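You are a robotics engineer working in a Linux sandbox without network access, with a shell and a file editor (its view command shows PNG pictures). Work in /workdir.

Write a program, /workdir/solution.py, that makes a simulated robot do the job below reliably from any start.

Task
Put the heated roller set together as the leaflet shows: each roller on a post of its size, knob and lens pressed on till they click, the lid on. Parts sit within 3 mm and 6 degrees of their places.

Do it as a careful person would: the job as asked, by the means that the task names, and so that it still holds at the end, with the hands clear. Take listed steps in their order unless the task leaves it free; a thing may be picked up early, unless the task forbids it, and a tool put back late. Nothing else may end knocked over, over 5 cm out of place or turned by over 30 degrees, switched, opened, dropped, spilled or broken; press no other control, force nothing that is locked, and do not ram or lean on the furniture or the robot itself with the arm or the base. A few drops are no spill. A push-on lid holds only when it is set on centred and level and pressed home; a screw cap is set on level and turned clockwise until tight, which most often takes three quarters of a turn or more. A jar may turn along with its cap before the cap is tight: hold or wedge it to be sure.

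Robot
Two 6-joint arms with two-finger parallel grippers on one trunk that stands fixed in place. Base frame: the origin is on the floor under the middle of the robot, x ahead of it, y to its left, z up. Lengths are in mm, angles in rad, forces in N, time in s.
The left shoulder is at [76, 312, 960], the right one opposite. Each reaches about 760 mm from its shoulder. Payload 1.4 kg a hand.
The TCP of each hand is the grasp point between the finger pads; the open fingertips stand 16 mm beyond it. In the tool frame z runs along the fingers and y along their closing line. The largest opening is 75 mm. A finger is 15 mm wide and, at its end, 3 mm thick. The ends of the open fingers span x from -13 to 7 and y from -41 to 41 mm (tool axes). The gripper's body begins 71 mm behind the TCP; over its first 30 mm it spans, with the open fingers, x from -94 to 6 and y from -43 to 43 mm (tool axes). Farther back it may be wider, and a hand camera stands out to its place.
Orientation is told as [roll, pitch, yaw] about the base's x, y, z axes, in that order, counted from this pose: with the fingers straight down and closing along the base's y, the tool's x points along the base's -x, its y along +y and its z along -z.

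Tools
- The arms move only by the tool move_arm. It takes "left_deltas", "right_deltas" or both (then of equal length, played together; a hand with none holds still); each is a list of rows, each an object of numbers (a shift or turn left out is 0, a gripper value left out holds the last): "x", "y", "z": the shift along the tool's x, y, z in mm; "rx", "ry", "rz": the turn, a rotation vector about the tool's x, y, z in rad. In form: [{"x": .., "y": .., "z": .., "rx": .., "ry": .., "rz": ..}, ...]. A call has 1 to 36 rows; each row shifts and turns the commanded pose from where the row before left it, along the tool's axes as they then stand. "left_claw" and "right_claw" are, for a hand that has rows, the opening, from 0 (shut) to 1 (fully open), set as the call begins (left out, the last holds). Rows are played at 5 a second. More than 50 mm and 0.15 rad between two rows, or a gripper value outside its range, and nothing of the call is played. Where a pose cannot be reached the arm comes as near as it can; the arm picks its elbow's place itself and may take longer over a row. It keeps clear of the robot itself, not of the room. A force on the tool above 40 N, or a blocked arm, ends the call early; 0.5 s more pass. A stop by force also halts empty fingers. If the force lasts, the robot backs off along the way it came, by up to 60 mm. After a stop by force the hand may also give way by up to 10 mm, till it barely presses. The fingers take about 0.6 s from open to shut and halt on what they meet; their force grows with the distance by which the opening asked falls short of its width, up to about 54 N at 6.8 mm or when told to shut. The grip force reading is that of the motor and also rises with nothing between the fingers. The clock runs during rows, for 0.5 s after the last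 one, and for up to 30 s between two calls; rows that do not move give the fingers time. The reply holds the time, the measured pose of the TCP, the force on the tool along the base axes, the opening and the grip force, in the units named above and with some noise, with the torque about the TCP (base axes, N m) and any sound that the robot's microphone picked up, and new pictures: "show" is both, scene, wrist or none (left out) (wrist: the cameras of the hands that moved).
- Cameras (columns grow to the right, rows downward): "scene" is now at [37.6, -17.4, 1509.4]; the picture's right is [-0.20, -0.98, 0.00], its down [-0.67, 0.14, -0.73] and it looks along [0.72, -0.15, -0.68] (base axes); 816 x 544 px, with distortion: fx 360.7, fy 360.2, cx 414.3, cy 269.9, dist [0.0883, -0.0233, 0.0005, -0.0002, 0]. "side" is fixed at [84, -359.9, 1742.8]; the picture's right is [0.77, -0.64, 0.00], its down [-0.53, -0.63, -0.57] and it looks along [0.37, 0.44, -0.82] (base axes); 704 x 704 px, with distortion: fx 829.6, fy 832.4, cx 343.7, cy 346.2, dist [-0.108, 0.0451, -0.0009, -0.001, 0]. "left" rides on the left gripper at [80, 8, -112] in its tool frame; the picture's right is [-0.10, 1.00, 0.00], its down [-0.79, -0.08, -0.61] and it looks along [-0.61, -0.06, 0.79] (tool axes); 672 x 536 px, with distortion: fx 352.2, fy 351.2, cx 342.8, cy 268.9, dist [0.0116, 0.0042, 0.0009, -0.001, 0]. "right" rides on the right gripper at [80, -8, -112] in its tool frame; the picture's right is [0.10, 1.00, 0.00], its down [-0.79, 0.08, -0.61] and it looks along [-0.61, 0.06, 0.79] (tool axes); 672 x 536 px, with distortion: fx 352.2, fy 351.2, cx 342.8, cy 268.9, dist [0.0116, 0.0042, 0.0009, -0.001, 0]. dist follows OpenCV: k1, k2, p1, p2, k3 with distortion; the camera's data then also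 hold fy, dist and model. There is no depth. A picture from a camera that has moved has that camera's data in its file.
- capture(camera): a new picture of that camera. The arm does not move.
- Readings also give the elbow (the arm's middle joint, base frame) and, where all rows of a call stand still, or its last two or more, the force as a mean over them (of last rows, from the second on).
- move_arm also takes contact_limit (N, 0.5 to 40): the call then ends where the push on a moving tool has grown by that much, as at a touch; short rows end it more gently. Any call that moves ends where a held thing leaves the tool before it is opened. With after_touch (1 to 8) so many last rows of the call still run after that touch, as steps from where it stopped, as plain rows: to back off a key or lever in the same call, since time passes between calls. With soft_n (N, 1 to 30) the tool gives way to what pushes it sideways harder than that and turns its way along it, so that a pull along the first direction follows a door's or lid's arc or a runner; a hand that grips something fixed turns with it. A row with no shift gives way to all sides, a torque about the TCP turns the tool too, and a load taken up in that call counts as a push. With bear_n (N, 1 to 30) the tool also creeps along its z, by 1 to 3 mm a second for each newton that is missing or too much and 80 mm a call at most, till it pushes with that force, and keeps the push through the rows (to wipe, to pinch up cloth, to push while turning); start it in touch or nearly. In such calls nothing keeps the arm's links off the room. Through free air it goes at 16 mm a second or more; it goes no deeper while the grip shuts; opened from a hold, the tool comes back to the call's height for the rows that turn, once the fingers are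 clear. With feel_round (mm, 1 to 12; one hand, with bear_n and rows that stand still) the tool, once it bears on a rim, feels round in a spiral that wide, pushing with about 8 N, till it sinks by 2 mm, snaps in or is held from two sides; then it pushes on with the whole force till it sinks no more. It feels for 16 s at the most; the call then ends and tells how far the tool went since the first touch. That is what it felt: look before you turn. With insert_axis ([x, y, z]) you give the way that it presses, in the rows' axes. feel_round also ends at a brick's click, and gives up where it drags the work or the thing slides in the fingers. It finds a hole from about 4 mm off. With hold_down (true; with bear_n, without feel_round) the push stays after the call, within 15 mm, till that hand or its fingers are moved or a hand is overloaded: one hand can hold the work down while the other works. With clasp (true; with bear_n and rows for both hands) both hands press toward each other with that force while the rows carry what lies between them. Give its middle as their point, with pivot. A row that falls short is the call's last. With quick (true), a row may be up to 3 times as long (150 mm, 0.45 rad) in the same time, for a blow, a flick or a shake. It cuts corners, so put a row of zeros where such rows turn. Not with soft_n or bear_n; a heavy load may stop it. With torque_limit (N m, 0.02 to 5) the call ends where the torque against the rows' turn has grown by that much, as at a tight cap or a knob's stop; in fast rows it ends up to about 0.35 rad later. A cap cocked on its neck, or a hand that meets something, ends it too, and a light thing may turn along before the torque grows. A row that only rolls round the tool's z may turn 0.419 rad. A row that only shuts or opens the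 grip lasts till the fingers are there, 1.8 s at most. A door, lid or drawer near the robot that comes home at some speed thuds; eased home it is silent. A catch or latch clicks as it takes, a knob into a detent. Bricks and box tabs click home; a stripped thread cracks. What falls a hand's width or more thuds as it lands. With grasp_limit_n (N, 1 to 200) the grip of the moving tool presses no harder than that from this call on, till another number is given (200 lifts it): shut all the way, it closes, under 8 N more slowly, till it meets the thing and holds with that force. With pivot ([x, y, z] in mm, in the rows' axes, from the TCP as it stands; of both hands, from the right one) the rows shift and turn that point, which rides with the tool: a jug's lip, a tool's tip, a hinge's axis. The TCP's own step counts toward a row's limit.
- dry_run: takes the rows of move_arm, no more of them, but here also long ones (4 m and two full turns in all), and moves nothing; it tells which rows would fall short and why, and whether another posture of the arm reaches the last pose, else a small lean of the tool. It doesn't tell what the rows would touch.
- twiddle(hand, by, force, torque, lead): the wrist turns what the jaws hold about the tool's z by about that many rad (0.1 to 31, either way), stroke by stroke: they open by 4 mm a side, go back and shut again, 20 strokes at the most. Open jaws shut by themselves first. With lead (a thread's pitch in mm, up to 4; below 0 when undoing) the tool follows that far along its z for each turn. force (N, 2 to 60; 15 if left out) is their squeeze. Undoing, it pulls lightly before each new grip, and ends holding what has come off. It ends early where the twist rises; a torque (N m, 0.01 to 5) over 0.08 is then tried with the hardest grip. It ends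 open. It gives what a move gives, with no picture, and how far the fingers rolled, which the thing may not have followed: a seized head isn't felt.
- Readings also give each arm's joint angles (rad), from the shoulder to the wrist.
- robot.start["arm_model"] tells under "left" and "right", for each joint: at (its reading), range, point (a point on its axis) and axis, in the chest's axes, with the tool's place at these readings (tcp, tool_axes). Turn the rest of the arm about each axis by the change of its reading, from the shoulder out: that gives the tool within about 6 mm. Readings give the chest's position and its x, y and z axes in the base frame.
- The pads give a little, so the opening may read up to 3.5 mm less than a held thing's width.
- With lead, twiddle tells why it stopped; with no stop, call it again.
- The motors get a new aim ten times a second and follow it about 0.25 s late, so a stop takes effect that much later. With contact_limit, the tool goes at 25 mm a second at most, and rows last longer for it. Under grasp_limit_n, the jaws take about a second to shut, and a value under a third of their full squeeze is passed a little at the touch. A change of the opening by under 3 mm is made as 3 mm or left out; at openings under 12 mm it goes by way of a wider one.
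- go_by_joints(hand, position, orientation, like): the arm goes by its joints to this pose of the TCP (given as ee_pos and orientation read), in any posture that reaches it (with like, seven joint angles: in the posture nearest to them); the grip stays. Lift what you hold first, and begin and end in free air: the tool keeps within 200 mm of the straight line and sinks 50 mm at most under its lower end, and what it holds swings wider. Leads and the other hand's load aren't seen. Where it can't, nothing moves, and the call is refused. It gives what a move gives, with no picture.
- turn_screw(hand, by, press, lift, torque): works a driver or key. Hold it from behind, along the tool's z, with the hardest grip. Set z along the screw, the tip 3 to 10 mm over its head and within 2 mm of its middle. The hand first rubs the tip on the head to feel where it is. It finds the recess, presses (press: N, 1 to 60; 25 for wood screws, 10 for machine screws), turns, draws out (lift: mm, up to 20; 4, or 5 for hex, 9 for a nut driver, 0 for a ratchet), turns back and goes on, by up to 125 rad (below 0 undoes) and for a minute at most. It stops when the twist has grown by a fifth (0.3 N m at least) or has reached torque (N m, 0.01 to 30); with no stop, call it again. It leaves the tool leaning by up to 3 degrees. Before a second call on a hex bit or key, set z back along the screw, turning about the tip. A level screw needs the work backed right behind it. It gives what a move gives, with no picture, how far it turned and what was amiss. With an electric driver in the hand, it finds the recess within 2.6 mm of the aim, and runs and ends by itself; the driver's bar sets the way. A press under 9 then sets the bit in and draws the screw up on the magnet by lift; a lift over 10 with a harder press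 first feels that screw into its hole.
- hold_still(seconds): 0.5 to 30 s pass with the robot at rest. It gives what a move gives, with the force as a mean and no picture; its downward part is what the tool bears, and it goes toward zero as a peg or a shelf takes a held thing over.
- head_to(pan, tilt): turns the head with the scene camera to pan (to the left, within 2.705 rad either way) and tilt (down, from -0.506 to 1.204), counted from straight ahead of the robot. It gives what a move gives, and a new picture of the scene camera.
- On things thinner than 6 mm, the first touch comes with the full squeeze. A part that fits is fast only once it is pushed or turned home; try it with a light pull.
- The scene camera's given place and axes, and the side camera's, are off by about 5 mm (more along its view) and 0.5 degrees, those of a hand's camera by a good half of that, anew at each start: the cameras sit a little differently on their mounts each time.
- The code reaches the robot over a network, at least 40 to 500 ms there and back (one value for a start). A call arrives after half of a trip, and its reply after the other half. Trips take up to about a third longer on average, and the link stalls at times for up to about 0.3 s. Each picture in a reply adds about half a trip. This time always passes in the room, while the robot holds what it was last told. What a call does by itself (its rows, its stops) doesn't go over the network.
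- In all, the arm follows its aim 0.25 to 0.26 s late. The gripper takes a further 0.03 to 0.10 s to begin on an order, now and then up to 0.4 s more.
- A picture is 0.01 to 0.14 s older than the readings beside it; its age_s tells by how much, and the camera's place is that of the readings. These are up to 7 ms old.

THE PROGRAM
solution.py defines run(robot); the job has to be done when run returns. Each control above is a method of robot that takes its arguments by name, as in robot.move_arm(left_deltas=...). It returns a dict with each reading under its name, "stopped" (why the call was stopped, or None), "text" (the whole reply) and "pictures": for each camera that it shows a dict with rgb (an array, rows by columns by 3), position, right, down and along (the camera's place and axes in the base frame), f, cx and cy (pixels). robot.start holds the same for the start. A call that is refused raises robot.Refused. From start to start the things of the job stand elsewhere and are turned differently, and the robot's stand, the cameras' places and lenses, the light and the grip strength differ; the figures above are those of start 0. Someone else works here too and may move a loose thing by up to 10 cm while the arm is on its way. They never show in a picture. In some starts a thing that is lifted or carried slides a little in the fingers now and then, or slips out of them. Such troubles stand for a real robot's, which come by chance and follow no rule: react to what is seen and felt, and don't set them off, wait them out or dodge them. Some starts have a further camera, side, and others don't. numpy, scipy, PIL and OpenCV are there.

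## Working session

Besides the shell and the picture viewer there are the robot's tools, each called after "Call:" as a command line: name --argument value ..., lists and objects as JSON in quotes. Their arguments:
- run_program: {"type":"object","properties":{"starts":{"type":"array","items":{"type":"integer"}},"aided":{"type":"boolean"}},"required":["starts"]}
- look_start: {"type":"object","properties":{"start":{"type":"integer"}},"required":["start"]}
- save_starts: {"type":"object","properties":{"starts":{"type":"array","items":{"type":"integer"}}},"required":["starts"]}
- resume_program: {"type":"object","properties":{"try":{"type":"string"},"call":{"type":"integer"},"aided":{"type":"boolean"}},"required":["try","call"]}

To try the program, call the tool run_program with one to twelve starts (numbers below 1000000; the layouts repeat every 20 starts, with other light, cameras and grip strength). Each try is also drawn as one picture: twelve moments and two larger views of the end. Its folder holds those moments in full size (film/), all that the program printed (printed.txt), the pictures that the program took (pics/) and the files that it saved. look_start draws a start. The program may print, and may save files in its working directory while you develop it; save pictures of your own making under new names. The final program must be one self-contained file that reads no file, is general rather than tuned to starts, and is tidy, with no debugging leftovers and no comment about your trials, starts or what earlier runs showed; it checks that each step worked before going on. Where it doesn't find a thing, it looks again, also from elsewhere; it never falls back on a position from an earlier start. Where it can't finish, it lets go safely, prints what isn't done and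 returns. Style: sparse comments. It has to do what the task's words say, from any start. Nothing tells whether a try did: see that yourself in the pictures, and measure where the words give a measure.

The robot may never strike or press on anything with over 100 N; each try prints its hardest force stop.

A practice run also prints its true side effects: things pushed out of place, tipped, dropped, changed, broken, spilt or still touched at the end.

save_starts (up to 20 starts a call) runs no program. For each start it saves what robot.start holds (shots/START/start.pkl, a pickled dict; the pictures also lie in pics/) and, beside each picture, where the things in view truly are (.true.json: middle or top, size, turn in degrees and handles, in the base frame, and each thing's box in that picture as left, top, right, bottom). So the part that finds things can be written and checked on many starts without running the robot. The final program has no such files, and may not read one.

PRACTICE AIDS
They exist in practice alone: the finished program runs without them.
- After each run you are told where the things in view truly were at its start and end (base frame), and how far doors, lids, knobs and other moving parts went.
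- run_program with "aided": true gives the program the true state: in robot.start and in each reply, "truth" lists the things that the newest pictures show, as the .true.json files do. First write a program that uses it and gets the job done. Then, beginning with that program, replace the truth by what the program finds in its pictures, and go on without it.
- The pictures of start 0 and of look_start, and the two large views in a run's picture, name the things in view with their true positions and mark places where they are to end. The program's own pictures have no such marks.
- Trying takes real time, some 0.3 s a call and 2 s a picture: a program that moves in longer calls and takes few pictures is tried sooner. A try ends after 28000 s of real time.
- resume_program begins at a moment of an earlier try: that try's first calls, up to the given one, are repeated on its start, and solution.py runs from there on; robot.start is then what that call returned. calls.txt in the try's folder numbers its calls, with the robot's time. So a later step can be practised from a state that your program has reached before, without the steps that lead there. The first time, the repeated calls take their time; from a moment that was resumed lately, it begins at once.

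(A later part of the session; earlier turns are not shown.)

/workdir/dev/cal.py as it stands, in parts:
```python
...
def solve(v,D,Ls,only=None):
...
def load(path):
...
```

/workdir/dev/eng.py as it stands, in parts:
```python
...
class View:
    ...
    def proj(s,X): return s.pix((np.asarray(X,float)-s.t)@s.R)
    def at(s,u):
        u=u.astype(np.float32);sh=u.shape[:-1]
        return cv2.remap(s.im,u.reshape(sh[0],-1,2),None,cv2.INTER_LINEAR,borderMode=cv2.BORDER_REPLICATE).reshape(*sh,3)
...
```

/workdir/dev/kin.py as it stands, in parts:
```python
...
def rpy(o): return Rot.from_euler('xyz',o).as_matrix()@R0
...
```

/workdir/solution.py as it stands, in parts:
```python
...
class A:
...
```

```bash
cd /workdir/dev; cat > fing.py <<'EOF'
from eng import *
from kin import rpy
import pickle
np.set_printoptions(precision=1,suppress=True,linewidth=170)
L=[r for n,h,r in pickle.load(open('../runs/006_start3/log.pkl','rb')) if n=='fing'][:4]
for h in('left','right'):
  print(h)
  V=[]
  for r in L:
    v=View(r['pictures'][h]);R=rpy(r[h+'_orientation']);v.t=R.T@(v.t-r[h+'_ee_pos']);v.R=R.T@v.R;V.append(v)
  print(V[0].t,V[0].R.T.round(3).tolist())
  for ph in [30,31,32,33,34,36,38,40,43,46,50,54,57]:
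    d=np.array([-np.sin(np.radians(ph)),0,np.cos(np.radians(ph))]);ys=np.arange(-.95,.95,.001);E=[]
    for v in V:
        g=v.at(v.proj(v.t+100*(d+ys[:,None]*[0,1,0]))[None])[0].mean(1)<.55
        e=np.where(g[1:]!=g[:-1])[0];E.append(ys[e])
    if all(len(e)==4 for e in E):
        E=np.array(E);o=np.array([r[h+'_opening'] for r in L])/2;out=[]
        for k in range(4):
            sg=-1 if k<2 else 1;a,b=np.polyfit(sg*o,E[:,k],1);rho=1/a
            out.append(V[0].t+rho*(d+[0,b,0]))
        print(ph,*out)
    else: print(ph,[len(e) for e in E])
EOF
python3 fing.py
```

```text
left
[  80.5    7.9 -111.9] [[-0.097, 0.995, 0.0], [-0.788, -0.077, -0.611], [-0.608, -0.06, 0.792]]
30 [11.1 -3.8  8.3] [ 7.  -0.5 15.3] [ 6.9 -0.3 15.6] [ 9.8  3.4 10.6]
31 [10.9 -4.8  3.9] [ 4.1 -0.5 15.3] [ 3.9 -0.3 15.6] [9.6 4.3 6.1]
32 [11.  -5.5 -0.7] [ 1.  -0.5 15.3] [ 1.2 -0.4 14.9] [9.8 5.  1.3]
33 [10.8 -6.4 -4.5] [-1.3 -0.5 14.1] [-1.9 -0.2 15. ] [ 9.7  5.8 -2.9]
34 [11.  -7.  -8.8] [-3.4 -0.6 12.5] [-3.1 -0.4 12.1] [ 9.9  6.5 -7.3]
36 [ 11.6  -8.8 -17.1] [-6.4 -0.4  7.8] [-6.9 -0.4  8.4] [ 10.    8.4 -14.9]
38 [ 11.6 -11.6 -23.7] [-10.9  -0.7   5.1] [-10.6  -0.4   4.7] [ 10.2  11.2 -21.9]
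40 [ 11.4 -14.3 -29.6] [-13.8  -0.5   0.5] [-14.   -0.4   0.8] [  9.9  13.9 -27.8]
43 [ 11.5 -17.8 -37.8] [-18.5  -0.8  -5.7] [-19.2  -0.   -5. ] [ 10.1  17.3 -36.4]
46 [ 11.5 -20.9 -45.2] [-23.9  -1.3 -11.1] [-24.5   0.4 -10.5] [ 10.1  20.4 -43.9]
50 [ 11.4 -24.6 -53.9] [-30.7  -1.7 -18.6] [-31.4   0.8 -18. ] [  9.1  23.7 -51.9]
54 [ 11.1 -25.2 -61.5] [-36.9  -2.  -26.6] [-37.9   1.1 -25.8] [  8.2  24.4 -59.3]
57 [4, 4, 2, 2]
right
[  79.7   -7.5 -111.4] [[0.098, 0.995, 0.001], [-0.787, 0.078, -0.612], [-0.609, 0.059, 0.791]]
30 [0, 0, 0, 0]
31 [ 5.2 -1.5 12.6] [ 4.1  2.  14.4] [ 2.7  2.3 16.6] [ 5.3  5.7 12.4]
32 [ 5.2 -2.3  7.8] [ 0.9  1.9 14.6] [-0.4  2.3 16.8] [5.5 6.4 7.3]
33 [ 5.2 -3.1  3.3] [-2.1  1.9 14.6] [-3.3  2.3 16.3] [5.6 7.2 2.7]
34 [ 5.2 -3.8 -1. ] [-5.9  1.8 15.4] [-5.9  2.2 15.5] [ 5.5  8.1 -1.4]
36 [ 4.8 -5.3 -8.4] [-9.2  1.9 10.9] [-10.3   2.5  12.4] [ 5.5  9.5 -9.3]
38 [  4.8  -7.5 -15.6] [-12.3   2.    6.4] [-13.4   2.3   7.7] [  5.6  12.1 -16.6]
40 [  4.7 -10.2 -22.1] [-16.4   2.    3.1] [-17.7   2.6   4.6] [  6.   14.7 -23.6]
43 [  4.8 -13.8 -31.2] [-21.6   1.9  -2.8] [-22.3   2.7  -2. ] [  5.7  18.6 -32.1]
46 [  4.8 -17.1 -39.1] [-27.2   1.5  -8.2] [-27.2   3.   -8.2] [  6.3  21.6 -40.6]
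50 [  5.  -20.7 -48.8] [-34.2   1.2 -15.9] [-34.1   3.6 -15.9] [  6.1  25.7 -49.7]
54 [  3.4 -22.4 -56. ] [-41.2   0.8 -23.6] [-41.2   4.2 -23.6] [  5.9  27.6 -57.8]
57 [4, 8, 16, 6]
```

```bash
mkdir -p /workdir/src && cd /workdir/src && cat > a_base.py <<'EOF'
"""Puts the heated roller set together in the leaflet's order. Lengths in mm, angles in rad."""
import cv2
import numpy as np
from scipy.spatial.transform import Rotation

DEG = np.pi / 180
UP = np.array([0., 0., 1.])


class Trouble(Exception):
    """A step didn't work."""


def vec(*values):
    return np.array(values, float)


def norm(v):
    return float(np.linalg.norm(v))


def unit(v):
    return v / (np.linalg.norm(v, axis=-1, keepdims=True) + 1e-12)


def ramp(x, zero, one):
    return np.clip((x - zero) / (one - zero), 0, 1)


def turn(rotvec):
    return cv2.Rodrigues(np.asarray(rotvec, float))[0]


def rotvec(R):
    return Rotation.from_matrix(R).as_rotvec()


def swing(a, b):
    """The least rotation that takes direction a to b."""
    axis = np.cross(a, b)
    return turn(unit(axis) * np.arctan2(norm(axis), a @ b))


def pose(t=(0, 0, 0), R=np.eye(3)):
    T = np.eye(4)
    T[:3, :3], T[:3, 3] = R, t
    return T


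def upright(t, yaw=0.):
    return pose(t, turn(UP * yaw))


def inv(T):
    return pose(-T[:3, :3].T @ T[:3, 3], T[:3, :3].T)


def place(T, points):
    return points @ T[:3, :3].T + T[:3, 3]


def shifted(T, d):
    return pose(T[:3, 3] + d, T[:3, :3])


def between(A, B, s):
    w = rotvec(A[:3, :3].T @ B[:3, :3])
    return pose(A[:3, 3] + s * (B[:3, 3] - A[:3, 3]), A[:3, :3] @ turn(s * w))


def apart(A, B):
    return norm(A[:3, 3] - B[:3, 3]), norm(rotvec(A[:3, :3].T @ B[:3, :3]))


def heading(T):
    return np.arctan2(T[1, 0], T[0, 0])


def tool_axes(lean, azimuth, roll=0.):
    """Fingers down, then leaning away from the robot towards the azimuth."""
    return Rotation.from_euler('xyz', [roll, -lean, azimuth]).as_matrix() @ np.diag([-1., 1, -1])


EOF
cat > b_arm.py <<'EOF'
class Arm:
    """Moves one arm in terms of its readings, and makes up for the friction in its joints."""
    JOINTS = [0, 1, 3, 4, 5, 6]

    def __init__(self, robot, side):
        self.robot, self.side = robot, side
        start = robot.start
        model = start['arm_model'][side]
        chest = pose(start['chest position'], np.array(start['chest axes']).T)
        self.zero = np.array(model['at'])[self.JOINTS]
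        self.range = np.array(model['range'])[self.JOINTS]
        self.points = place(chest, np.array(model['point'])[self.JOINTS])
        self.axes = unit(np.array(model['axis'])[self.JOINTS] @ chest[:3, :3].T)
        self.rest = chest @ pose(model['tcp'], Rotation.from_matrix(np.array(model['tool_axes']).T).as_matrix())
        # How far each joint trails its command while it runs down and up; learnt as it moves.
        self.trail = np.array([[-3, -22, -17, -12, -10, -8], [3, 20, 7, 12, 10, 8]]) * 1e-3
        self.read(start)
        self.command = self.reading

    def forward(self, q):
        T, points, axes = np.eye(4), [], []
        for point, axis, angle in zip(self.points, self.axes, q - self.zero):
            points.append(place(T, point))
            axes.append(T[:3, :3] @ axis)
            R = turn(axis * angle)
            T = T @ pose(point - R @ point, R)
        T = T @ self.rest
        return T, np.vstack([np.cross(axes, T[:3, 3] - points).T, np.transpose(axes)])

    def inverse(self, goal, q):
        """Joint angles for a pose, and by how much they miss it."""
        scale = vec(1, 1, 1, 200, 200, 200)
        for _ in range(25):
            T, J = self.forward(q)
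            miss = scale * np.r_[goal[:3, 3] - T[:3, 3], rotvec(goal[:3, :3] @ T[:3, :3].T)]
            if norm(miss) < .02:
                break
            J = J * scale[:, None]
            step = np.linalg.solve(J.T @ J + 30 * np.eye(6), J.T @ miss)
            q = np.clip(q + step * min(1, .4 / abs(step).max()), *self.range.T)
        return q, norm(miss)

    def reaches(self, goal, bend=.75):
        q, miss = self.inverse(goal, vec(0, .7, 1.2, .5, 1.57, 0))
        room = np.minimum(q - self.range[:, 0], self.range[:, 1] - q)
        return miss < .5 and q[2] > bend and room.min() > .1

    def read(self, reply):
        get = lambda name: np.array(reply[f'{self.side}_{name}'], float)
        roll, pitch, yaw = get('orientation')
        self.reading = pose(get('ee_pos'), tool_axes(-pitch, yaw, roll))
        self.q = self.inverse(self.reading, get('joint angles')[self.JOINTS])[0]
        self.force = get('mean force' if f'{self.side}_mean force' in reply else 'force')
        self.opening = float(get('opening'))

    def play(self, commands, rest=0, **options):
        rows = []
        for goal in commands:
            first = self.command
            far, angle = apart(first, goal)
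            count = int(max(far / 45, angle / .14)) + 1
            for k in range(count):
                T = between(first, goal, (k + 1) / count)
                step = inv(self.command) @ T
                rows.append(dict(zip(('x', 'y', 'z', 'rx', 'ry', 'rz'), [*step[:3, 3], *rotvec(step[:3, :3])])))
                self.command = T
        rows += [{'x': 0.}] * rest
        while True:
            reply = self.robot.move_arm(**{self.side + '_deltas': rows[:36]}, **options)
            rows = rows[36:]
            self.read(reply)
            if reply['stopped']:
                self.command = self.reading
            if reply['stopped'] or not rows:
                return reply

    def move(self, *goals, step=22., rest=2, learn=True, **options):
        """Straight from goal to goal. Each joint's command leads it by its trail."""
        first = self.reading
        path = []
        for goal in goals:
            far, angle = apart(first, goal)
            count = int(max(far / step, angle * 300 / step)) + 1
            path += [between(first, goal, (k + 1) / count) for k in range(count)]
            first = goal
        q = before = turning = self.q
        lead = self.inverse(self.command, q)[0] - q
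        way, commands = np.zeros(6), []
        for T in path:
            q = self.inverse(T, q)[0]
            going = abs(q - turning) > 6e-4
            way = np.where(going, np.sign(q - turning), way)
            turning = np.where(going, q, turning)
            lead = np.where(way > 0, self.trail[1], np.where(way < 0, self.trail[0], lead))
            commands.append(self.forward(q + lead)[0])
        reply = self.play(commands, rest, **options)
        if learn and not reply['stopped']:
            lag = self.inverse(self.command, self.q)[0] - self.q
            for j in np.flatnonzero(way):
                end = int(way[j] > 0)
                moved = len(path) > 2 or (self.q[j] - before[j]) * way[j] > 8e-4
                if moved or (lag[j] - self.trail[end, j]) * way[j] > 0:
                    self.trail[end, j] = np.clip(lag[j], -.06, .06)
        return reply

    def grip(self, opening, rest=5, **options):
        return self.play([], rest, **{self.side + '_claw': float(np.clip(opening / 75, 0, 1))}, **options)


EOF
cat > z_dev.py <<'EOF'


import pickle as _pk, time as _tm, traceback as _tb
class _Log:
    def __init__(s, robot):
        s._r = robot; s.start = robot.start; s.Refused = robot.Refused; s.calls = []
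        s._f = open('calls.pkl', 'wb'); s._put(('start', {}, robot.start))
    def _put(s, x):
        r = dict(x[2]); pics = {}
        for k, p in r.get('pictures', {}).items():
            pics[k] = dict(p, rgb=cv2.imencode('.png', p['rgb'])[1])
        r['pictures'] = pics; _pk.dump((x[0], x[1], r), s._f); s._f.flush()
    def __getattr__(s, n):
        def f(**k):
            r = getattr(s._r, n)(**k); s.calls.append(n); s._put((n, k, r)); s.last = r
            if r.get('stopped'): print('   #%d STOPPED' % len(s.calls), r['stopped'])
            for l in r['text'].split('\n'):
                if l.startswith(('sound', 'heard', 'micro')): print('   #%d' % len(s.calls), l)
            return r
        return f
_run = run
def run(robot):
    np.set_printoptions(precision=1, suppress=True, linewidth=200)
    _run(_Log(robot))
EOF
cat > ../dev/t1.py <<'EOF'
def run(robot):
    L=Arm(robot,'left')
    rng=np.random.default_rng(0)
    L.move(pose([450,250,980],tool_axes(.7,-.1)))
    for k in range(8):
        p=vec(650,180,900)+rng.uniform(-30,30,3)*[1,1,.5]
        G=pose(p,tool_axes(45*DEG,-.2))
        for i in range(6):
            L.move(G,rest=3);e=L.reading[:3,3]-p
            print(k,i,e,rotvec(G[:3,:3].T@L.reading[:3,:3])/DEG,(L.trail*1000).round().astype(int).tolist())
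            if norm(e)<.5:break
    for i in range(10):
        G=shifted(G,[0,0,-3]);L.move(G,rest=2);print('down',L.reading[:3,3]-G[:3,3],L.force)
    L.grip(0)
    G=pose([560,330,900],tool_axes(25*DEG,0));L.move(G)
    G=pose([560,330,775],tool_axes(25*DEG,0));L.move(G,step=15);L.move(G)
    for i in range(26):
        G=shifted(G,[0,0,-3]);r=L.play([shifted(L.command,[0,0,-3 if i<14 else -6])],3)
        print('press',L.command[:3,3],L.reading[:3,3],rotvec(G[:3,:3].T@L.reading[:3,:3])/DEG,L.force,r['left_ft_torque'],((L.inverse(L.command,L.q)[0]-L.q)*1000).round())
        if r['stopped']:break
    L.move(pose([560,330,800],tool_axes(25*DEG,0)),learn=False)
    L.move(pose([560,330,770],tool_axes(25*DEG,0)),step=10)
    r=L.play([shifted(L.command,[0,0,-2*k]) for k in range(1,25)],0,contact_limit=5);print(r['text'])
    r=L.play([],3);print(L.reading[:3,3],L.force)
    r=L.play([],15,bear_n=20,insert_axis=list(L.reading[:3,:3].T@-UP));print(r['text'])
    r=L.play([],3);print(L.reading[:3,3],L.force)
EOF
cat a_base.py b_arm.py ../dev/t1.py z_dev.py > ../solution.py
```

```text
(no output)
```

Call:
run_program --starts '[3]' --aided true

```text
start 3: the program ran to its end; ended at 135 s after 87 calls; force stops 1, the hardest at 40 N; side effects: none; picture: runs/007_start3/film.png
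truly, at the start (base frame, mm): large roller middle [503.0, 257.0, 779.0], turned 180.0 degrees; large roller middle [503.0, 187.0, 779.0], turned 180.0 degrees; medium roller middle [503.0, 119.0, 779.0], turned 180.0 degrees; medium roller middle [503.0, 55.0, 779.0], turned 180.0 degrees; small roller middle [503.0, -45.0, 779.0], turned 180.0 degrees; small roller middle [503.0, -103.0, 779.0], turned 180.0 degrees; pin cup middle [503.0, -197.0, 774.0], turned 180.0 degrees; roller lid middle [661.0, -110.0, 793.0], turned -90.0 degrees; heat knob middle [553.0, -140.0, 757.0], turned 180.0 degrees; lamp lens middle [563.0, -200.0, 758.0], turned 180.0 degrees; hair towel middle [576.0, 576.0, 763.0], its own corners [[556.0, 567.0, 745.0], [682.0, 479.0, 748.0], [667.0, 660.0, 745.0], [465.0, 712.0, 745.0]], 33% lying open
truly, at the end (base frame, mm): large roller middle [503.0, 257.0, 779.0], turned 180.0 degrees; large roller middle [503.0, 187.0, 779.0], turned 180.0 degrees; medium roller middle [503.0, 119.0, 779.0], turned 180.0 degrees; medium roller middle [503.0, 55.0, 779.0], turned 180.0 degrees; small roller middle [503.0, -45.0, 779.0], turned 180.0 degrees; small roller middle [503.0, -103.0, 779.0], turned 180.0 degrees; pin cup middle [503.0, -197.0, 774.0], turned 180.0 degrees; roller lid middle [661.0, -110.0, 793.0], turned -90.0 degrees; heat knob middle [553.0, -140.0, 757.0], turned 180.0 degrees; lamp lens middle [563.0, -200.0, 758.0], turned 180.0 degrees; roller heater middle [638.0, 160.0, 791.0], turned -90.0 degrees; hair towel middle [576.0, 576.0, 763.0], its own corners [[556.0, 567.0, 745.0], [682.0, 479.0, 748.0], [667.0, 660.0, 745.0], [465.0, 712.0, 745.0]], 33% lying open; green work board middle [575.0, 25.0, 744.0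], turned -90.0 degrees; roller leaflet middle [900.0, 63.0, 873.0], turned -85.0 degrees
  153.   24. -177.  -11.   -1.]
   #81 STOPPED stopped in row 4 (left hand): the force on the tool passed its limit at 40 N (the readings are from after the stop); the commanded pose is now the measured one
press [567.7 332.2 753.1] [567.7 332.2 753.1] [-0.4 -0.9  0.7] [-19.9  -2.1  33.4] [-0.01, 0.01, 0.01] [0. 0. 0. 0. 0. 0.]
   #84 STOPPED stopped in row 12 (left hand): the force on the tool changed by as much as was asked; the commanded pose now lies on the row's line, as far along as the tool got
clock: 128.6
left_ee_pos: [559.8, 329.8, 753.7]
left_orientation: [-0.003, -0.431, 0.003]
left_force: [-1.4, -0.6, 3.0]
left_ft_torque: [0.0, -0.03, -0.01]
left_opening: 0.0
left_grasp_force: 0.0
left_joint angles: [-0.065, 0.899, 0.0, 1.471, 0.342, 1.543, -0.054]
left_elbow: [286.1, 315.3, 1124.1]
right_ee_pos: [268.1, -451.4, 974.5]
right_orientation: [-0.007, 0.01, -0.012]
right_force: [-0.3, 0.8, 0.5]
right_ft_torque: [-0.01, -0.02, 0.03]
right_opening: 75.0
right_grasp_force: 0.0
right_joint angles: [-0.536, 0.091, 0.0, 1.756, 1.302, 1.581, -0.525]
right_elbow: [98.1, -322.0, 1223.0]
left joints allow a turn about the tool's z of: [1.92, -2.094]
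chest position: [0.0, 0.0, 960.2]
chest axes: [[1.0, 0.0, 0.0001], [0.0, 1.0, 0.0], [-0.0001, 0.0, 1.0]]
head pan, tilt: [-0.012, 0.941]
stops so far: 1, the hardest at 40 N
stopped in row 12 (left hand): the force on the tool changed by as much as was asked; the commanded pose now lies on the row's line, as far along as the tool got
[559.8 329.8 753.8] [-1.1 -0.2  1.9]
clock: 133.4
left_ee_pos: [560.1, 330.2, 751.2]
left_orientation: [-0.003, -0.428, 0.004]
left_force: [-13.8, 0.0, 19.8]
left_mean force: [-8.72, -0.53, 14.07]
left_ft_torque: [0.03, 0.02, -0.04]
left_opening: 0.0
left_grasp_force: 0.0
left_joint angles: [-0.065, 0.906, 0.0, 1.466, 0.34, 1.543, -0.056]
left_elbow: [287.0, 315.1, 1123.0]
right_ee_pos: [268.1, -451.4, 974.5]
right_orientation: [-0.007, 0.01, -0.012]
right_force: [0.2, -0.3, -0.4]
right_mean force: [0.09, 0.08, -0.08]
right_ft_torque: [-0.01, -0.01, -0.02]
right_opening: 75.0
right_grasp_force: 0.0
right_joint angles: [-0.536, 0.091, 0.0, 1.756, 1.302, 1.581, -0.525]
right_elbow: [98.1, -322.0, 1223.0]
left joints allow a turn about the tool's z of: [1.92, -2.094]
chest position: [-0.4, -0.2, 960.2]
chest axes: [[1.0, 0.0, 0.0006], [0.0, 1.0, 0.0002], [-0.0006, -0.0002, 1.0]]
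head pan, tilt: [-0.012, 0.941]
stops so far: 1, the hardest at 40 N
[560.1 330.2 751.2] [-13.2  -1.1  20.8]
```

```bash
cd /workdir; grep -v -E "^(right|chest|head|left_(joint|elbow|open|grasp))" $(ls -d runs/* | tail -1)/printed.txt | cut -c1-200
```

```text
0 0 [-1.2 -0.9  4.1] [ 0.  -0.3  0. ] [[-3, -22, -25, -12, -11, -9], [4, 28, 6, 13, 13, 9]]
0 1 [0.7 1.  2.4] [ 0.1 -0.2 -0. ] [[0, -22, -23, -12, -8, -7], [4, 31, 6, 11, 13, 9]]
0 2 [-0.3 -0.4 -1.9] [0.  0.2 0. ] [[0, -22, -23, -12, -8, -7], [3, 27, 7, 11, 13, 9]]
0 3 [ 0.5  1.7 -0.2] [-0.4  0.  -0.1] [[1, -23, -23, -12, -8, -7], [3, 27, 7, 11, 13, 9]]
0 4 [-0.3 -0.4 -0.2] [-0. -0.  0.] [[1, -22, -23, -9, -9, -7], [2, 27, 3, 11, 13, 9]]
0 5 [ 0.1 -0.5 -0.7] [0.  0.1 0.2] [[0, -22, -20, -9, -8, -7], [2, 24, 3, 10, 13, 9]]
1 0 [ 1.1 -1.7  3.6] [ 0.1 -0.2 -0. ] [[-2, -22, -20, -18, -9, -10], [2, 24, 16, 10, 13, 9]]
1 1 [-1.3 -1.3 -1.9] [0.2 0.2 0. ] [[-4, -22, -20, -16, -9, -11], [2, 24, 10, 10, 13, 9]]
1 2 [ 0.2 -0.4  0.4] [-0.1 -0.1  0.2] [[-6, -22, -20, -16, -9, -11], [2, 24, 10, 11, 10, 9]]
1 3 [ 0.4 -0.2  1.5] [-0.  -0.1 -0.1] [[-6, -22, -20, -16, -9, -11], [2, 24, 10, 8, 10, 6]]
1 4 [-0.7  1.  -2.5] [0.1 0.2 0.2] [[-6, -22, -20, -12, -9, -6], [2, 23, 3, 8, 10, 6]]
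1 5 [-0.6  0.2 -0.9] [-0.   0.   0.1] [[-6, -20, -26, -12, -9, -6], [2, 23, 3, 12, 9, 8]]
2 0 [-0.5 -0.2 -0.8] [-0.  -0.3 -0. ] [[-6, -20, -44, -12, -10, -6], [2, 30, 3, 29, 9, 8]]
2 1 [1.1 0.3 4.7] [ 0.  -0.4  0. ] [[-5, -20, -36, -12, -8, -4], [2, 34, 3, 23, 9, 8]]
2 2 [-0.2 -1.2 -1.7] [-0.  -0.2  0.1] [[-5, -20, -36, 2, -8, -4], [-1, 36, -9, 23, 7, 7]]
2 3 [-0.1  0.4 -1.1] [-0.   0.1 -0.2] [[-4, -20, -35, 2, -8, -4], [-1, 34, -9, 22, 7, 7]]
2 4 [ 2.8 -0.8  5.9] [-0.  -0.7 -0.1] [[-4, -20, -35, -1, -8, -7], [-1, 34, -9, 22, 7, 7]]
2 5 [ 2.2 -1.   2.9] [ 0.2 -0.3  0. ] [[-4, -20, -35, -8, -8, -6], [-1, 29, 8, 22, 7, 7]]
3 0 [0.3 0.8 1.6] [ 0.1 -0.3 -0. ] [[-2, -20, -42, -8, -5, -6], [-1, 35, 8, 29, 7, 7]]
3 1 [ 1.  -0.1  2.3] [-0. -0. -0.] [[-2, -20, -27, -8, -5, -6], [-1, 31, 8, 18, 6, 7]]
3 2 [-0.1 -0.8  1.7] [0.2 0.1 0. ] [[-2, -20, -27, -17, -3, -5], [-1, 31, 17, 18, 6, 7]]
3 3 [-3.1  1.  -6.2] [-0.   0.7 -0. ] [[-1, -19, -27, -11, -3, -5], [-1, 31, -3, 18, 6, 7]]
3 4 [-0.4  0.4 -2.3] [0.  0.2 0. ] [[-1, -19, -29, -11, -3, -5], [0, 29, -3, 19, 6, 8]]
3 5 [ 1.2 -0.3  3.8] [ 0.1 -0.3 -0. ] [[-1, -18, -19, -11, -3, -5], [0, 29, -3, 14, 8, 7]]
4 0 [-0.5 -0.8  0. ] [0.4 0.  0.2] [[-1, -18, -22, -11, -3, -5], [0, 30, -3, 15, 14, 12]]
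4 1 [-0.2  0.5 -1.3] [-0.2  0.4 -0.2] [[-1, -18, -9, -11, -3, -5], [0, 23, -3, 1, 10, 7]]
4 2 [ 0.3 -0.2  0.3] [-0.1  0.1 -0.2] [[-1, -23, -9, -20, -4, -10], [0, 23, 9, 1, 10, 7]]
5 0 [ 1.   0.7 -1.8] [-0.3 -0.   0.2] [[-2, -28, -9, -15, -11, -6], [0, 23, 9, 1, 10, 7]]
5 1 [0.1 0.5 0.6] [-0.1 -0.2  0. ] [[-2, -25, -9, -15, -11, -6], [0, 23, 9, 7, 10, 8]]
5 2 [ 0.2 -0.1 -0.4] [-0.  0. -0.] [[-2, -25, -8, -15, -12, -6], [0, 21, 9, 7, 10, 7]]
6 0 [-3.1  1.5 -3.2] [0.3 0.7 0. ] [[-2, -25, -18, -20, -12, -6], [3, 23, 9, 7, 17, 10]]
6 1 [1.1 0.9 1.4] [-0.3 -0.3 -0.2] [[-2, -25, -18, -15, -12, -6], [4, 25, 9, 7, 12, 7]]
6 2 [ 0.6 -0.4  1.3] [ 0.1 -0.2 -0. ] [[-2, -25, -18, -15, -11, -7], [4, 26, 9, 8, 12, 7]]
6 3 [-0.1  0.8  0.1] [-0.2  0.   0. ] [[-2, -25, -18, -15, -11, -6], [4, 26, 8, 8, 9, 7]]
6 4 [ 0.  -0.2 -0.2] [ 0.1  0.  -0. ] [[-2, -25, -17, -15, -10, -6], [4, 26, 8, 8, 9, 7]]
7 0 [ 1.6 -2.1  4.3] [-0.  -0.7  0.1] [[-6, -20, -17, -15, -13, -7], [4, 26, 11, 14, 9, 7]]
7 1 [-1.8 -0.2 -2.3] [0.2 0.4 0.2] [[-6, -20, -17, -15, -10, -5], [4, 26, 4, 13, 9, 7]]
7 2 [-0.6  1.6 -1.3] [-0.1  0.3 -0.1] [[-6, -20, -17, -15, -10, -5], [4, 26, 4, 13, 8, 6]]
7 3 [ 1.2 -1.4  3.2] [ 0.  -0.4  0. ] [[-6, -18, -17, -15, -10, -5], [2, 26, 4, 13, 8, 6]]
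7 4 [1.9 0.1 0.6] [ 0.2 -0.4  0. ] [[-4, -18, -17, -15, -5, -2], [2, 23, 8, 13, 8, 6]]
7 5 [-0.4 -1.1  0.4] [0.2 0.  0.1] [[-4, -18, -17, -15, -5, -2], [1, 23, 9, 12, 12, 7]]
down [1.4 0.6 2.5] [ 0.1 -0.1  0.8]
down [-0.6 -0.1 -1. ] [0.1 0.1 1.5]
down [-0.7  0.9 -0.4] [-0.7 -0.1  1.4]
down [0.4 0.9 0.1] [-0.2 -0.1  1.4]
down [ 0.3 -0.5  0.6] [ 0.4 -0.2  1.2]
down [-1.   0.5 -0.8] [ 0.2 -0.2  1.1]
down [-0.7  0.4 -2.4] [-4.   0.9  0.1]
down [0.6 0.1 1.5] [ 0.4 -0.   1. ]
down [ 1.1 -0.1  3.2] [0.6 0.1 1.6]
down [-0.6 -0.3 -1.4] [0.5 0.  1.3]
press [561.7 330.9 777.9] [560.2 330.7 773.5] [-0.1 -0.2  0.4] [ 2.6 -0.3 -0.5] [0.0, 0.03, 0.04] [ -3. -13.   9. -10. -10.  -4.]
press [561.7 330.9 774.9] [561.3 330.6 773.7] [-0.1 -0.5  0.5] [ 2.2 -0.1 -0.1] [0.02, 0.05, 0.02] [ -3.  -7.  11. -13.  -8.  -3.]
press [561.7 330.9 771.9] [562.6 331.  773.5] [-0.2 -0.9  0.5] [ 1.9 -0.   0.1] [0.0, 0.02, 0.02] [ -3.  -1.  10. -11. -10.  -3.]
press [561.7 330.9 768.9] [563.6 331.4 773.3] [-0.2 -1.1  0.5] [ 1.4 -0.2  0.4] [0.01, 0.05, 0.02] [ -2.   4.  13. -14.  -9.  -2.]
press [561.7 330.9 765.9] [564.4 331.2 772.9] [-0.2 -1.5  0.5] [ 1.2 -0.1  0.8] [0.03, 0.06, 0.02] [ -3.  10.  10. -12.  -9.  -3.]
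press [561.7 330.9 762.9] [566.  331.6 772.9] [-0.2 -1.8  0.6] [ 0.9 -0.1  0.8] [0.01, 0.06, 0.03] [ -2.  14.  14. -16. -10.  -1.]
press [561.7 330.9 759.9] [567.  331.5 772.8] [-0.2 -2.2  0.6] [ 0.6 -0.1  0.9] [-0.01, 0.02, -0.01] [ -2.  23.  10. -11.  -9.  -1.]
press [561.7 330.9 756.9] [567.5 331.4 771.5] [-0.3 -2.3  0.5] [ 0.1 -0.2  1.5] [0.02, 0.05, 0.06] [ -3.  25.  12. -15. -10.  -2.]
press [561.7 330.9 753.9] [567.7 331.5 767.4] [-0.3 -2.3  0.5] [ 0.2 -0.3  1.2] [-0.01, 0.07, 0.05] [ -3.  23.  12. -13. -10.  -2.]
press [561.7 330.9 750.9] [567.8 331.4 764.8] [-0.3 -2.3  0.5] [ 0.2 -0.1  1.3] [0.01, 0.05, 0.05] [ -3.  23.  12. -14. -10.  -2.]
press [561.7 330.9 747.9] [567.  331.4 760.8] [-0.2 -2.1  0.6] [-0.1 -0.1  1. ] [0.01, 0.05, 0.0] [ -3.  22.  11. -14. -10.  -1.]
press [561.7 330.9 744.9] [567.5 331.8 759.5] [-0.2 -2.3  0.6] [ 0.1 -0.4  1.2] [0.02, 0.05, 0.01] [ -2.  27.   8. -12.  -9.  -1.]
press [561.7 330.9 741.9] [567.5 331.6 756. ] [-0.2 -2.3  0.6] [-0.  -0.4  1.4] [0.01, 0.0, -0.01] [ -2.  26.   7. -11.  -9.  -1.]
press [561.7 330.9 738.9] [567.1 331.6 752.5] [-0.2 -2.2  0.6] [-0.7 -0.1  2.4] [0.03, 0.04, 0.02] [ -2.  26.   7. -12.  -9.  -1.]
press [561.7 330.9 732.9] [567.1 331.7 752.2] [-0.2 -2.2  0.6] [-1.8 -0.4  5.1] [0.02, 0.04, 0.07] [ -2.  39.   8. -26.  -9.  -1.]
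press [561.7 330.9 726.9] [567.2 331.7 752. ] [-0.2 -2.2  0.6] [-4.9 -0.4  7.9] [-0.02, 0.03, 0.03] [ -2.  52.   9. -40.  -9.  -1.]
press [561.7 330.9 720.9] [567.2 331.8 751.7] [-0.2 -2.2  0.6] [-6.1 -0.3 10.8] [-0.01, 0.06, 0.06] [ -2.  66.   9. -54.  -9.  -1.]
press [561.7 330.9 714.9] [567.2 331.8 751.4] [-0.2 -2.2  0.6] [-7.4 -0.8 13.6] [0.02, 0.1, 0.0] [ -2.  80.   8. -67.  -9.  -1.]
press [561.7 330.9 708.9] [567.2 331.8 751.1] [-0.2 -2.2  0.6] [-10.2  -0.8  16.8] [0.05, 0.06, -0.01] [ -2.  94.   7. -80.  -9.  -1.]
press [561.7 330.9 702.9] [567.5 332.  750.7] [-0.2 -2.1  0.6] [-12.5  -0.9  20.5] [-0.02, 0.03, 0.03] [ -2. 107.  10. -97.  -9.  -0.]
press [561.7 330.9 696.9] [567.6 332.1 750.3] [-0.2 -2.   0.6] [-15.1  -1.1  23.9] [-0.02, 0.05, 0.02] [  -1.  120.   11. -114.   -9.   -0.]
press [561.7 330.9 690.9] [567.3 332.  750.2] [-0.3 -1.9  0.5] [-16.3  -1.5  26.5] [0.05, 0.05, 0.01] [  -2.  135.    8. -127.  -10.   -1.]
press [561.7 330.9 684.9] [567.4 332.  749.9] [-0.3 -1.6  0.5] [-17.9  -1.7  29.6] [0.01, 0.06, -0.01] [  -2.  147.   14. -151.  -10.   -1.]
press [561.7 330.9 678.9] [567.2 332.2 748. ] [-0.3 -1.   0.5] [-19.2  -1.8  32.7] [0.06, 0.1, 0.0] [  -2.  153.   24. -177.  -11.   -1.]
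   #81 STOPPED stopped in row 4 (left hand): the force on the tool passed its limit at 40 N (the readings are from after the stop); the commanded pose is now the measured one
press [567.7 332.2 753.1] [567.7 332.2 753.1] [-0.4 -0.9  0.7] [-19.9  -2.1  33.4] [-0.01, 0.01, 0.01] [0. 0. 0. 0. 0. 0.]
   #84 STOPPED stopped in row 12 (left hand): the force on the tool changed by as much as was asked; the commanded pose now lies on the row's line, as far along as the tool got
clock: 128.6
left_ee_pos: [559.8, 329.8, 753.7]
left_orientation: [-0.003, -0.431, 0.003]
left_force: [-1.4, -0.6, 3.0]
left_ft_torque: [0.0, -0.03, -0.01]
left joints allow a turn about the tool's z of: [1.92, -2.094]
stops so far: 1, the hardest at 40 N
stopped in row 12 (left hand): the force on the tool changed by as much as was asked; the commanded pose now lies on the row's line, as far along as the tool got
[559.8 329.8 753.8] [-1.1 -0.2  1.9]
clock: 133.4
left_ee_pos: [560.1, 330.2, 751.2]
left_orientation: [-0.003, -0.428, 0.004]
left_force: [-13.8, 0.0, 19.8]
left_mean force: [-8.72, -0.53, 14.07]
left_ft_torque: [0.03, 0.02, -0.04]
left joints allow a turn about the tool's z of: [1.92, -2.094]
stops so far: 1, the hardest at 40 N
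[560.1 330.2 751.2] [-13.2  -1.1  20.8]
```

```bash
cd /workdir; ls; ls src dev runs; cat src/a_base.py
```

```text
dev
pics
runs
shots
solution.py
src
start0
v
dev:
ba.pkl
ba.py
cal.pkl
cal.py
cam.py
col.py
e1.py
e2.py
eng.py
err.py
fing.py
idf.py
kin.py
mont.py
mv.py
odd.py
rect.py
sfm.py
t1.py
tracks.pkl

runs:
002_start1
003_start1
004_start1
005_start1
005_start3
006_start3
007_start3

src:
a_base.py
b_arm.py
z_dev.py
"""Puts the heated roller set together in the leaflet's order. Lengths in mm, angles in rad."""
import cv2
import numpy as np
from scipy.spatial.transform import Rotation

DEG = np.pi / 180
UP = np.array([0., 0., 1.])


class Trouble(Exception):
    """A step didn't work."""


def vec(*values):
    return np.array(values, float)


def norm(v):
    return float(np.linalg.norm(v))


def unit(v):
    return v / (np.linalg.norm(v, axis=-1, keepdims=True) + 1e-12)


def ramp(x, zero, one):
    return np.clip((x - zero) / (one - zero), 0, 1)


def turn(rotvec):
    return cv2.Rodrigues(np.asarray(rotvec, float))[0]


def rotvec(R):
    return Rotation.from_matrix(R).as_rotvec()


def swing(a, b):
    """The least rotation that takes direction a to b."""
    axis = np.cross(a, b)
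    return turn(unit(axis) * np.arctan2(norm(axis), a @ b))


def pose(t=(0, 0, 0), R=np.eye(3)):
    T = np.eye(4)
    T[:3, :3], T[:3, 3] = R, t
    return T


def upright(t, yaw=0.):
    return pose(t, turn(UP * yaw))


def inv(T):
    return pose(-T[:3, :3].T @ T[:3, 3], T[:3, :3].T)


def place(T, points):
    return points @ T[:3, :3].T + T[:3, 3]


def shifted(T, d):
    return pose(T[:3, 3] + d, T[:3, :3])


def between(A, B, s):
    w = rotvec(A[:3, :3].T @ B[:3, :3])
    return pose(A[:3, 3] + s * (B[:3, 3] - A[:3, 3]), A[:3, :3] @ turn(s * w))


def apart(A, B):
    return norm(A[:3, 3] - B[:3, 3]), norm(rotvec(A[:3, :3].T @ B[:3, :3]))


def heading(T):
    return np.arctan2(T[1, 0], T[0, 0])


def tool_axes(lean, azimuth, roll=0.):
    """Fingers down, then leaning away from the robot towards the azimuth."""
    return Rotation.from_euler('xyz', [roll, -lean, azimuth]).as_matrix() @ np.diag([-1., 1, -1])
```

```bash
cd /workdir; cat src/b_arm.py; cat src/z_dev.py
```

```text
class Arm:
    """Moves one arm in terms of its readings, and makes up for the friction in its joints."""
    JOINTS = [0, 1, 3, 4, 5, 6]

    def __init__(self, robot, side):
        self.robot, self.side = robot, side
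        start = robot.start
        model = start['arm_model'][side]
        chest = pose(start['chest position'], np.array(start['chest axes']).T)
        self.zero = np.array(model['at'])[self.JOINTS]
        self.range = np.array(model['range'])[self.JOINTS]
        self.points = place(chest, np.array(model['point'])[self.JOINTS])
        self.axes = unit(np.array(model['axis'])[self.JOINTS] @ chest[:3, :3].T)
        self.rest = chest @ pose(model['tcp'], Rotation.from_matrix(np.array(model['tool_axes']).T).as_matrix())
        # How far each joint trails its command while it runs down and up; learnt as it moves.
        self.trail = np.array([[-3, -22, -17, -12, -10, -8], [3, 20, 7, 12, 10, 8]]) * 1e-3
        self.read(start)
        self.command = self.reading

    def forward(self, q):
        T, points, axes = np.eye(4), [], []
        for point, axis, angle in zip(self.points, self.axes, q - self.zero):
            points.append(place(T, point))
            axes.append(T[:3, :3] @ axis)
            R = turn(axis * angle)
            T = T @ pose(point - R @ point, R)
        T = T @ self.rest
        return T, np.vstack([np.cross(axes, T[:3, 3] - points).T, np.transpose(axes)])

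    def inverse(self, goal, q):
        """Joint angles for a pose, and by how much they miss it."""
        scale = vec(1, 1, 1, 200, 200, 200)
        for _ in range(25):
            T, J = self.forward(q)
            miss = scale * np.r_[goal[:3, 3] - T[:3, 3], rotvec(goal[:3, :3] @ T[:3, :3].T)]
            if norm(miss) < .02:
                break
            J = J * scale[:, None]
            step = np.linalg.solve(J.T @ J + 30 * np.eye(6), J.T @ miss)
            q = np.clip(q + step * min(1, .4 / abs(step).max()), *self.range.T)
        return q, norm(miss)

    def reaches(self, goal, bend=.75):
        q, miss = self.inverse(goal, vec(0, .7, 1.2, .5, 1.57, 0))
        room = np.minimum(q - self.range[:, 0], self.range[:, 1] - q)
        return miss < .5 and q[2] > bend and room.min() > .1

    def read(self, reply):
        get = lambda name: np.array(reply[f'{self.side}_{name}'], float)
        roll, pitch, yaw = get('orientation')
        self.reading = pose(get('ee_pos'), tool_axes(-pitch, yaw, roll))
        self.q = self.inverse(self.reading, get('joint angles')[self.JOINTS])[0]
        self.force = get('mean force' if f'{self.side}_mean force' in reply else 'force')
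        self.opening = float(get('opening'))

    def play(self, commands, rest=0, **options):
        rows = []
        for goal in commands:
            first = self.command
            far, angle = apart(first, goal)
            count = int(max(far / 45, angle / .14)) + 1
            for k in range(count):
                T = between(first, goal, (k + 1) / count)
                step = inv(self.command) @ T
                rows.append(dict(zip(('x', 'y', 'z', 'rx', 'ry', 'rz'), [*step[:3, 3], *rotvec(step[:3, :3])])))
                self.command = T
        rows += [{'x': 0.}] * rest
        while True:
            reply = self.robot.move_arm(**{self.side + '_deltas': rows[:36]}, **options)
            rows = rows[36:]
            self.read(reply)
            if reply['stopped']:
                self.command = self.reading
            if reply['stopped'] or not rows:
                return reply

    def move(self, *goals, step=22., rest=2, learn=True, **options):
        """Straight from goal to goal. Each joint's command leads it by its trail."""
        first = self.reading
        path = []
        for goal in goals:
            far, angle = apart(first, goal)
            count = int(max(far / step, angle * 300 / step)) + 1
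            path += [between(first, goal, (k + 1) / count) for k in range(count)]
            first = goal
        q = before = turning = self.q
        lead = self.inverse(self.command, q)[0] - q
        way, commands = np.zeros(6), []
        for T in path:
            q = self.inverse(T, q)[0]
            going = abs(q - turning) > 6e-4
            way = np.where(going, np.sign(q - turning), way)
            turning = np.where(going, q, turning)
            lead = np.where(way > 0, self.trail[1], np.where(way < 0, self.trail[0], lead))
            commands.append(self.forward(q + lead)[0])
        reply = self.play(commands, rest, **options)
        if learn and not reply['stopped']:
            lag = self.inverse(self.command, self.q)[0] - self.q
            for j in np.flatnonzero(way):
                end = int(way[j] > 0)
                moved = len(path) > 2 or (self.q[j] - before[j]) * way[j] > 8e-4
                if moved or (lag[j] - self.trail[end, j]) * way[j] > 0:
                    self.trail[end, j] = np.clip(lag[j], -.06, .06)
        return reply

    def grip(self, opening, rest=5, **options):
        return self.play([], rest, **{self.side + '_claw': float(np.clip(opening / 75, 0, 1))}, **options)




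import pickle as _pk, time as _tm, traceback as _tb
class _Log:
    def __init__(s, robot):
        s._r = robot; s.start = robot.start; s.Refused = robot.Refused; s.calls = []
        s._f = open('calls.pkl', 'wb'); s._put(('start', {}, robot.start))
    def _put(s, x):
        r = dict(x[2]); pics = {}
        for k, p in r.get('pictures', {}).items():
            pics[k] = dict(p, rgb=cv2.imencode('.png', p['rgb'])[1])
        r['pictures'] = pics; _pk.dump((x[0], x[1], r), s._f); s._f.flush()
    def __getattr__(s, n):
        def f(**k):
            r = getattr(s._r, n)(**k); s.calls.append(n); s._put((n, k, r)); s.last = r
            if r.get('stopped'): print('   #%d STOPPED' % len(s.calls), r['stopped'])
            for l in r['text'].split('\n'):
                if l.startswith(('sound', 'heard', 'micro')): print('   #%d' % len(s.calls), l)
            return r
        return f
_run = run
def run(robot):
    np.set_printoptions(precision=1, suppress=True, linewidth=200)
    _run(_Log(robot))
```

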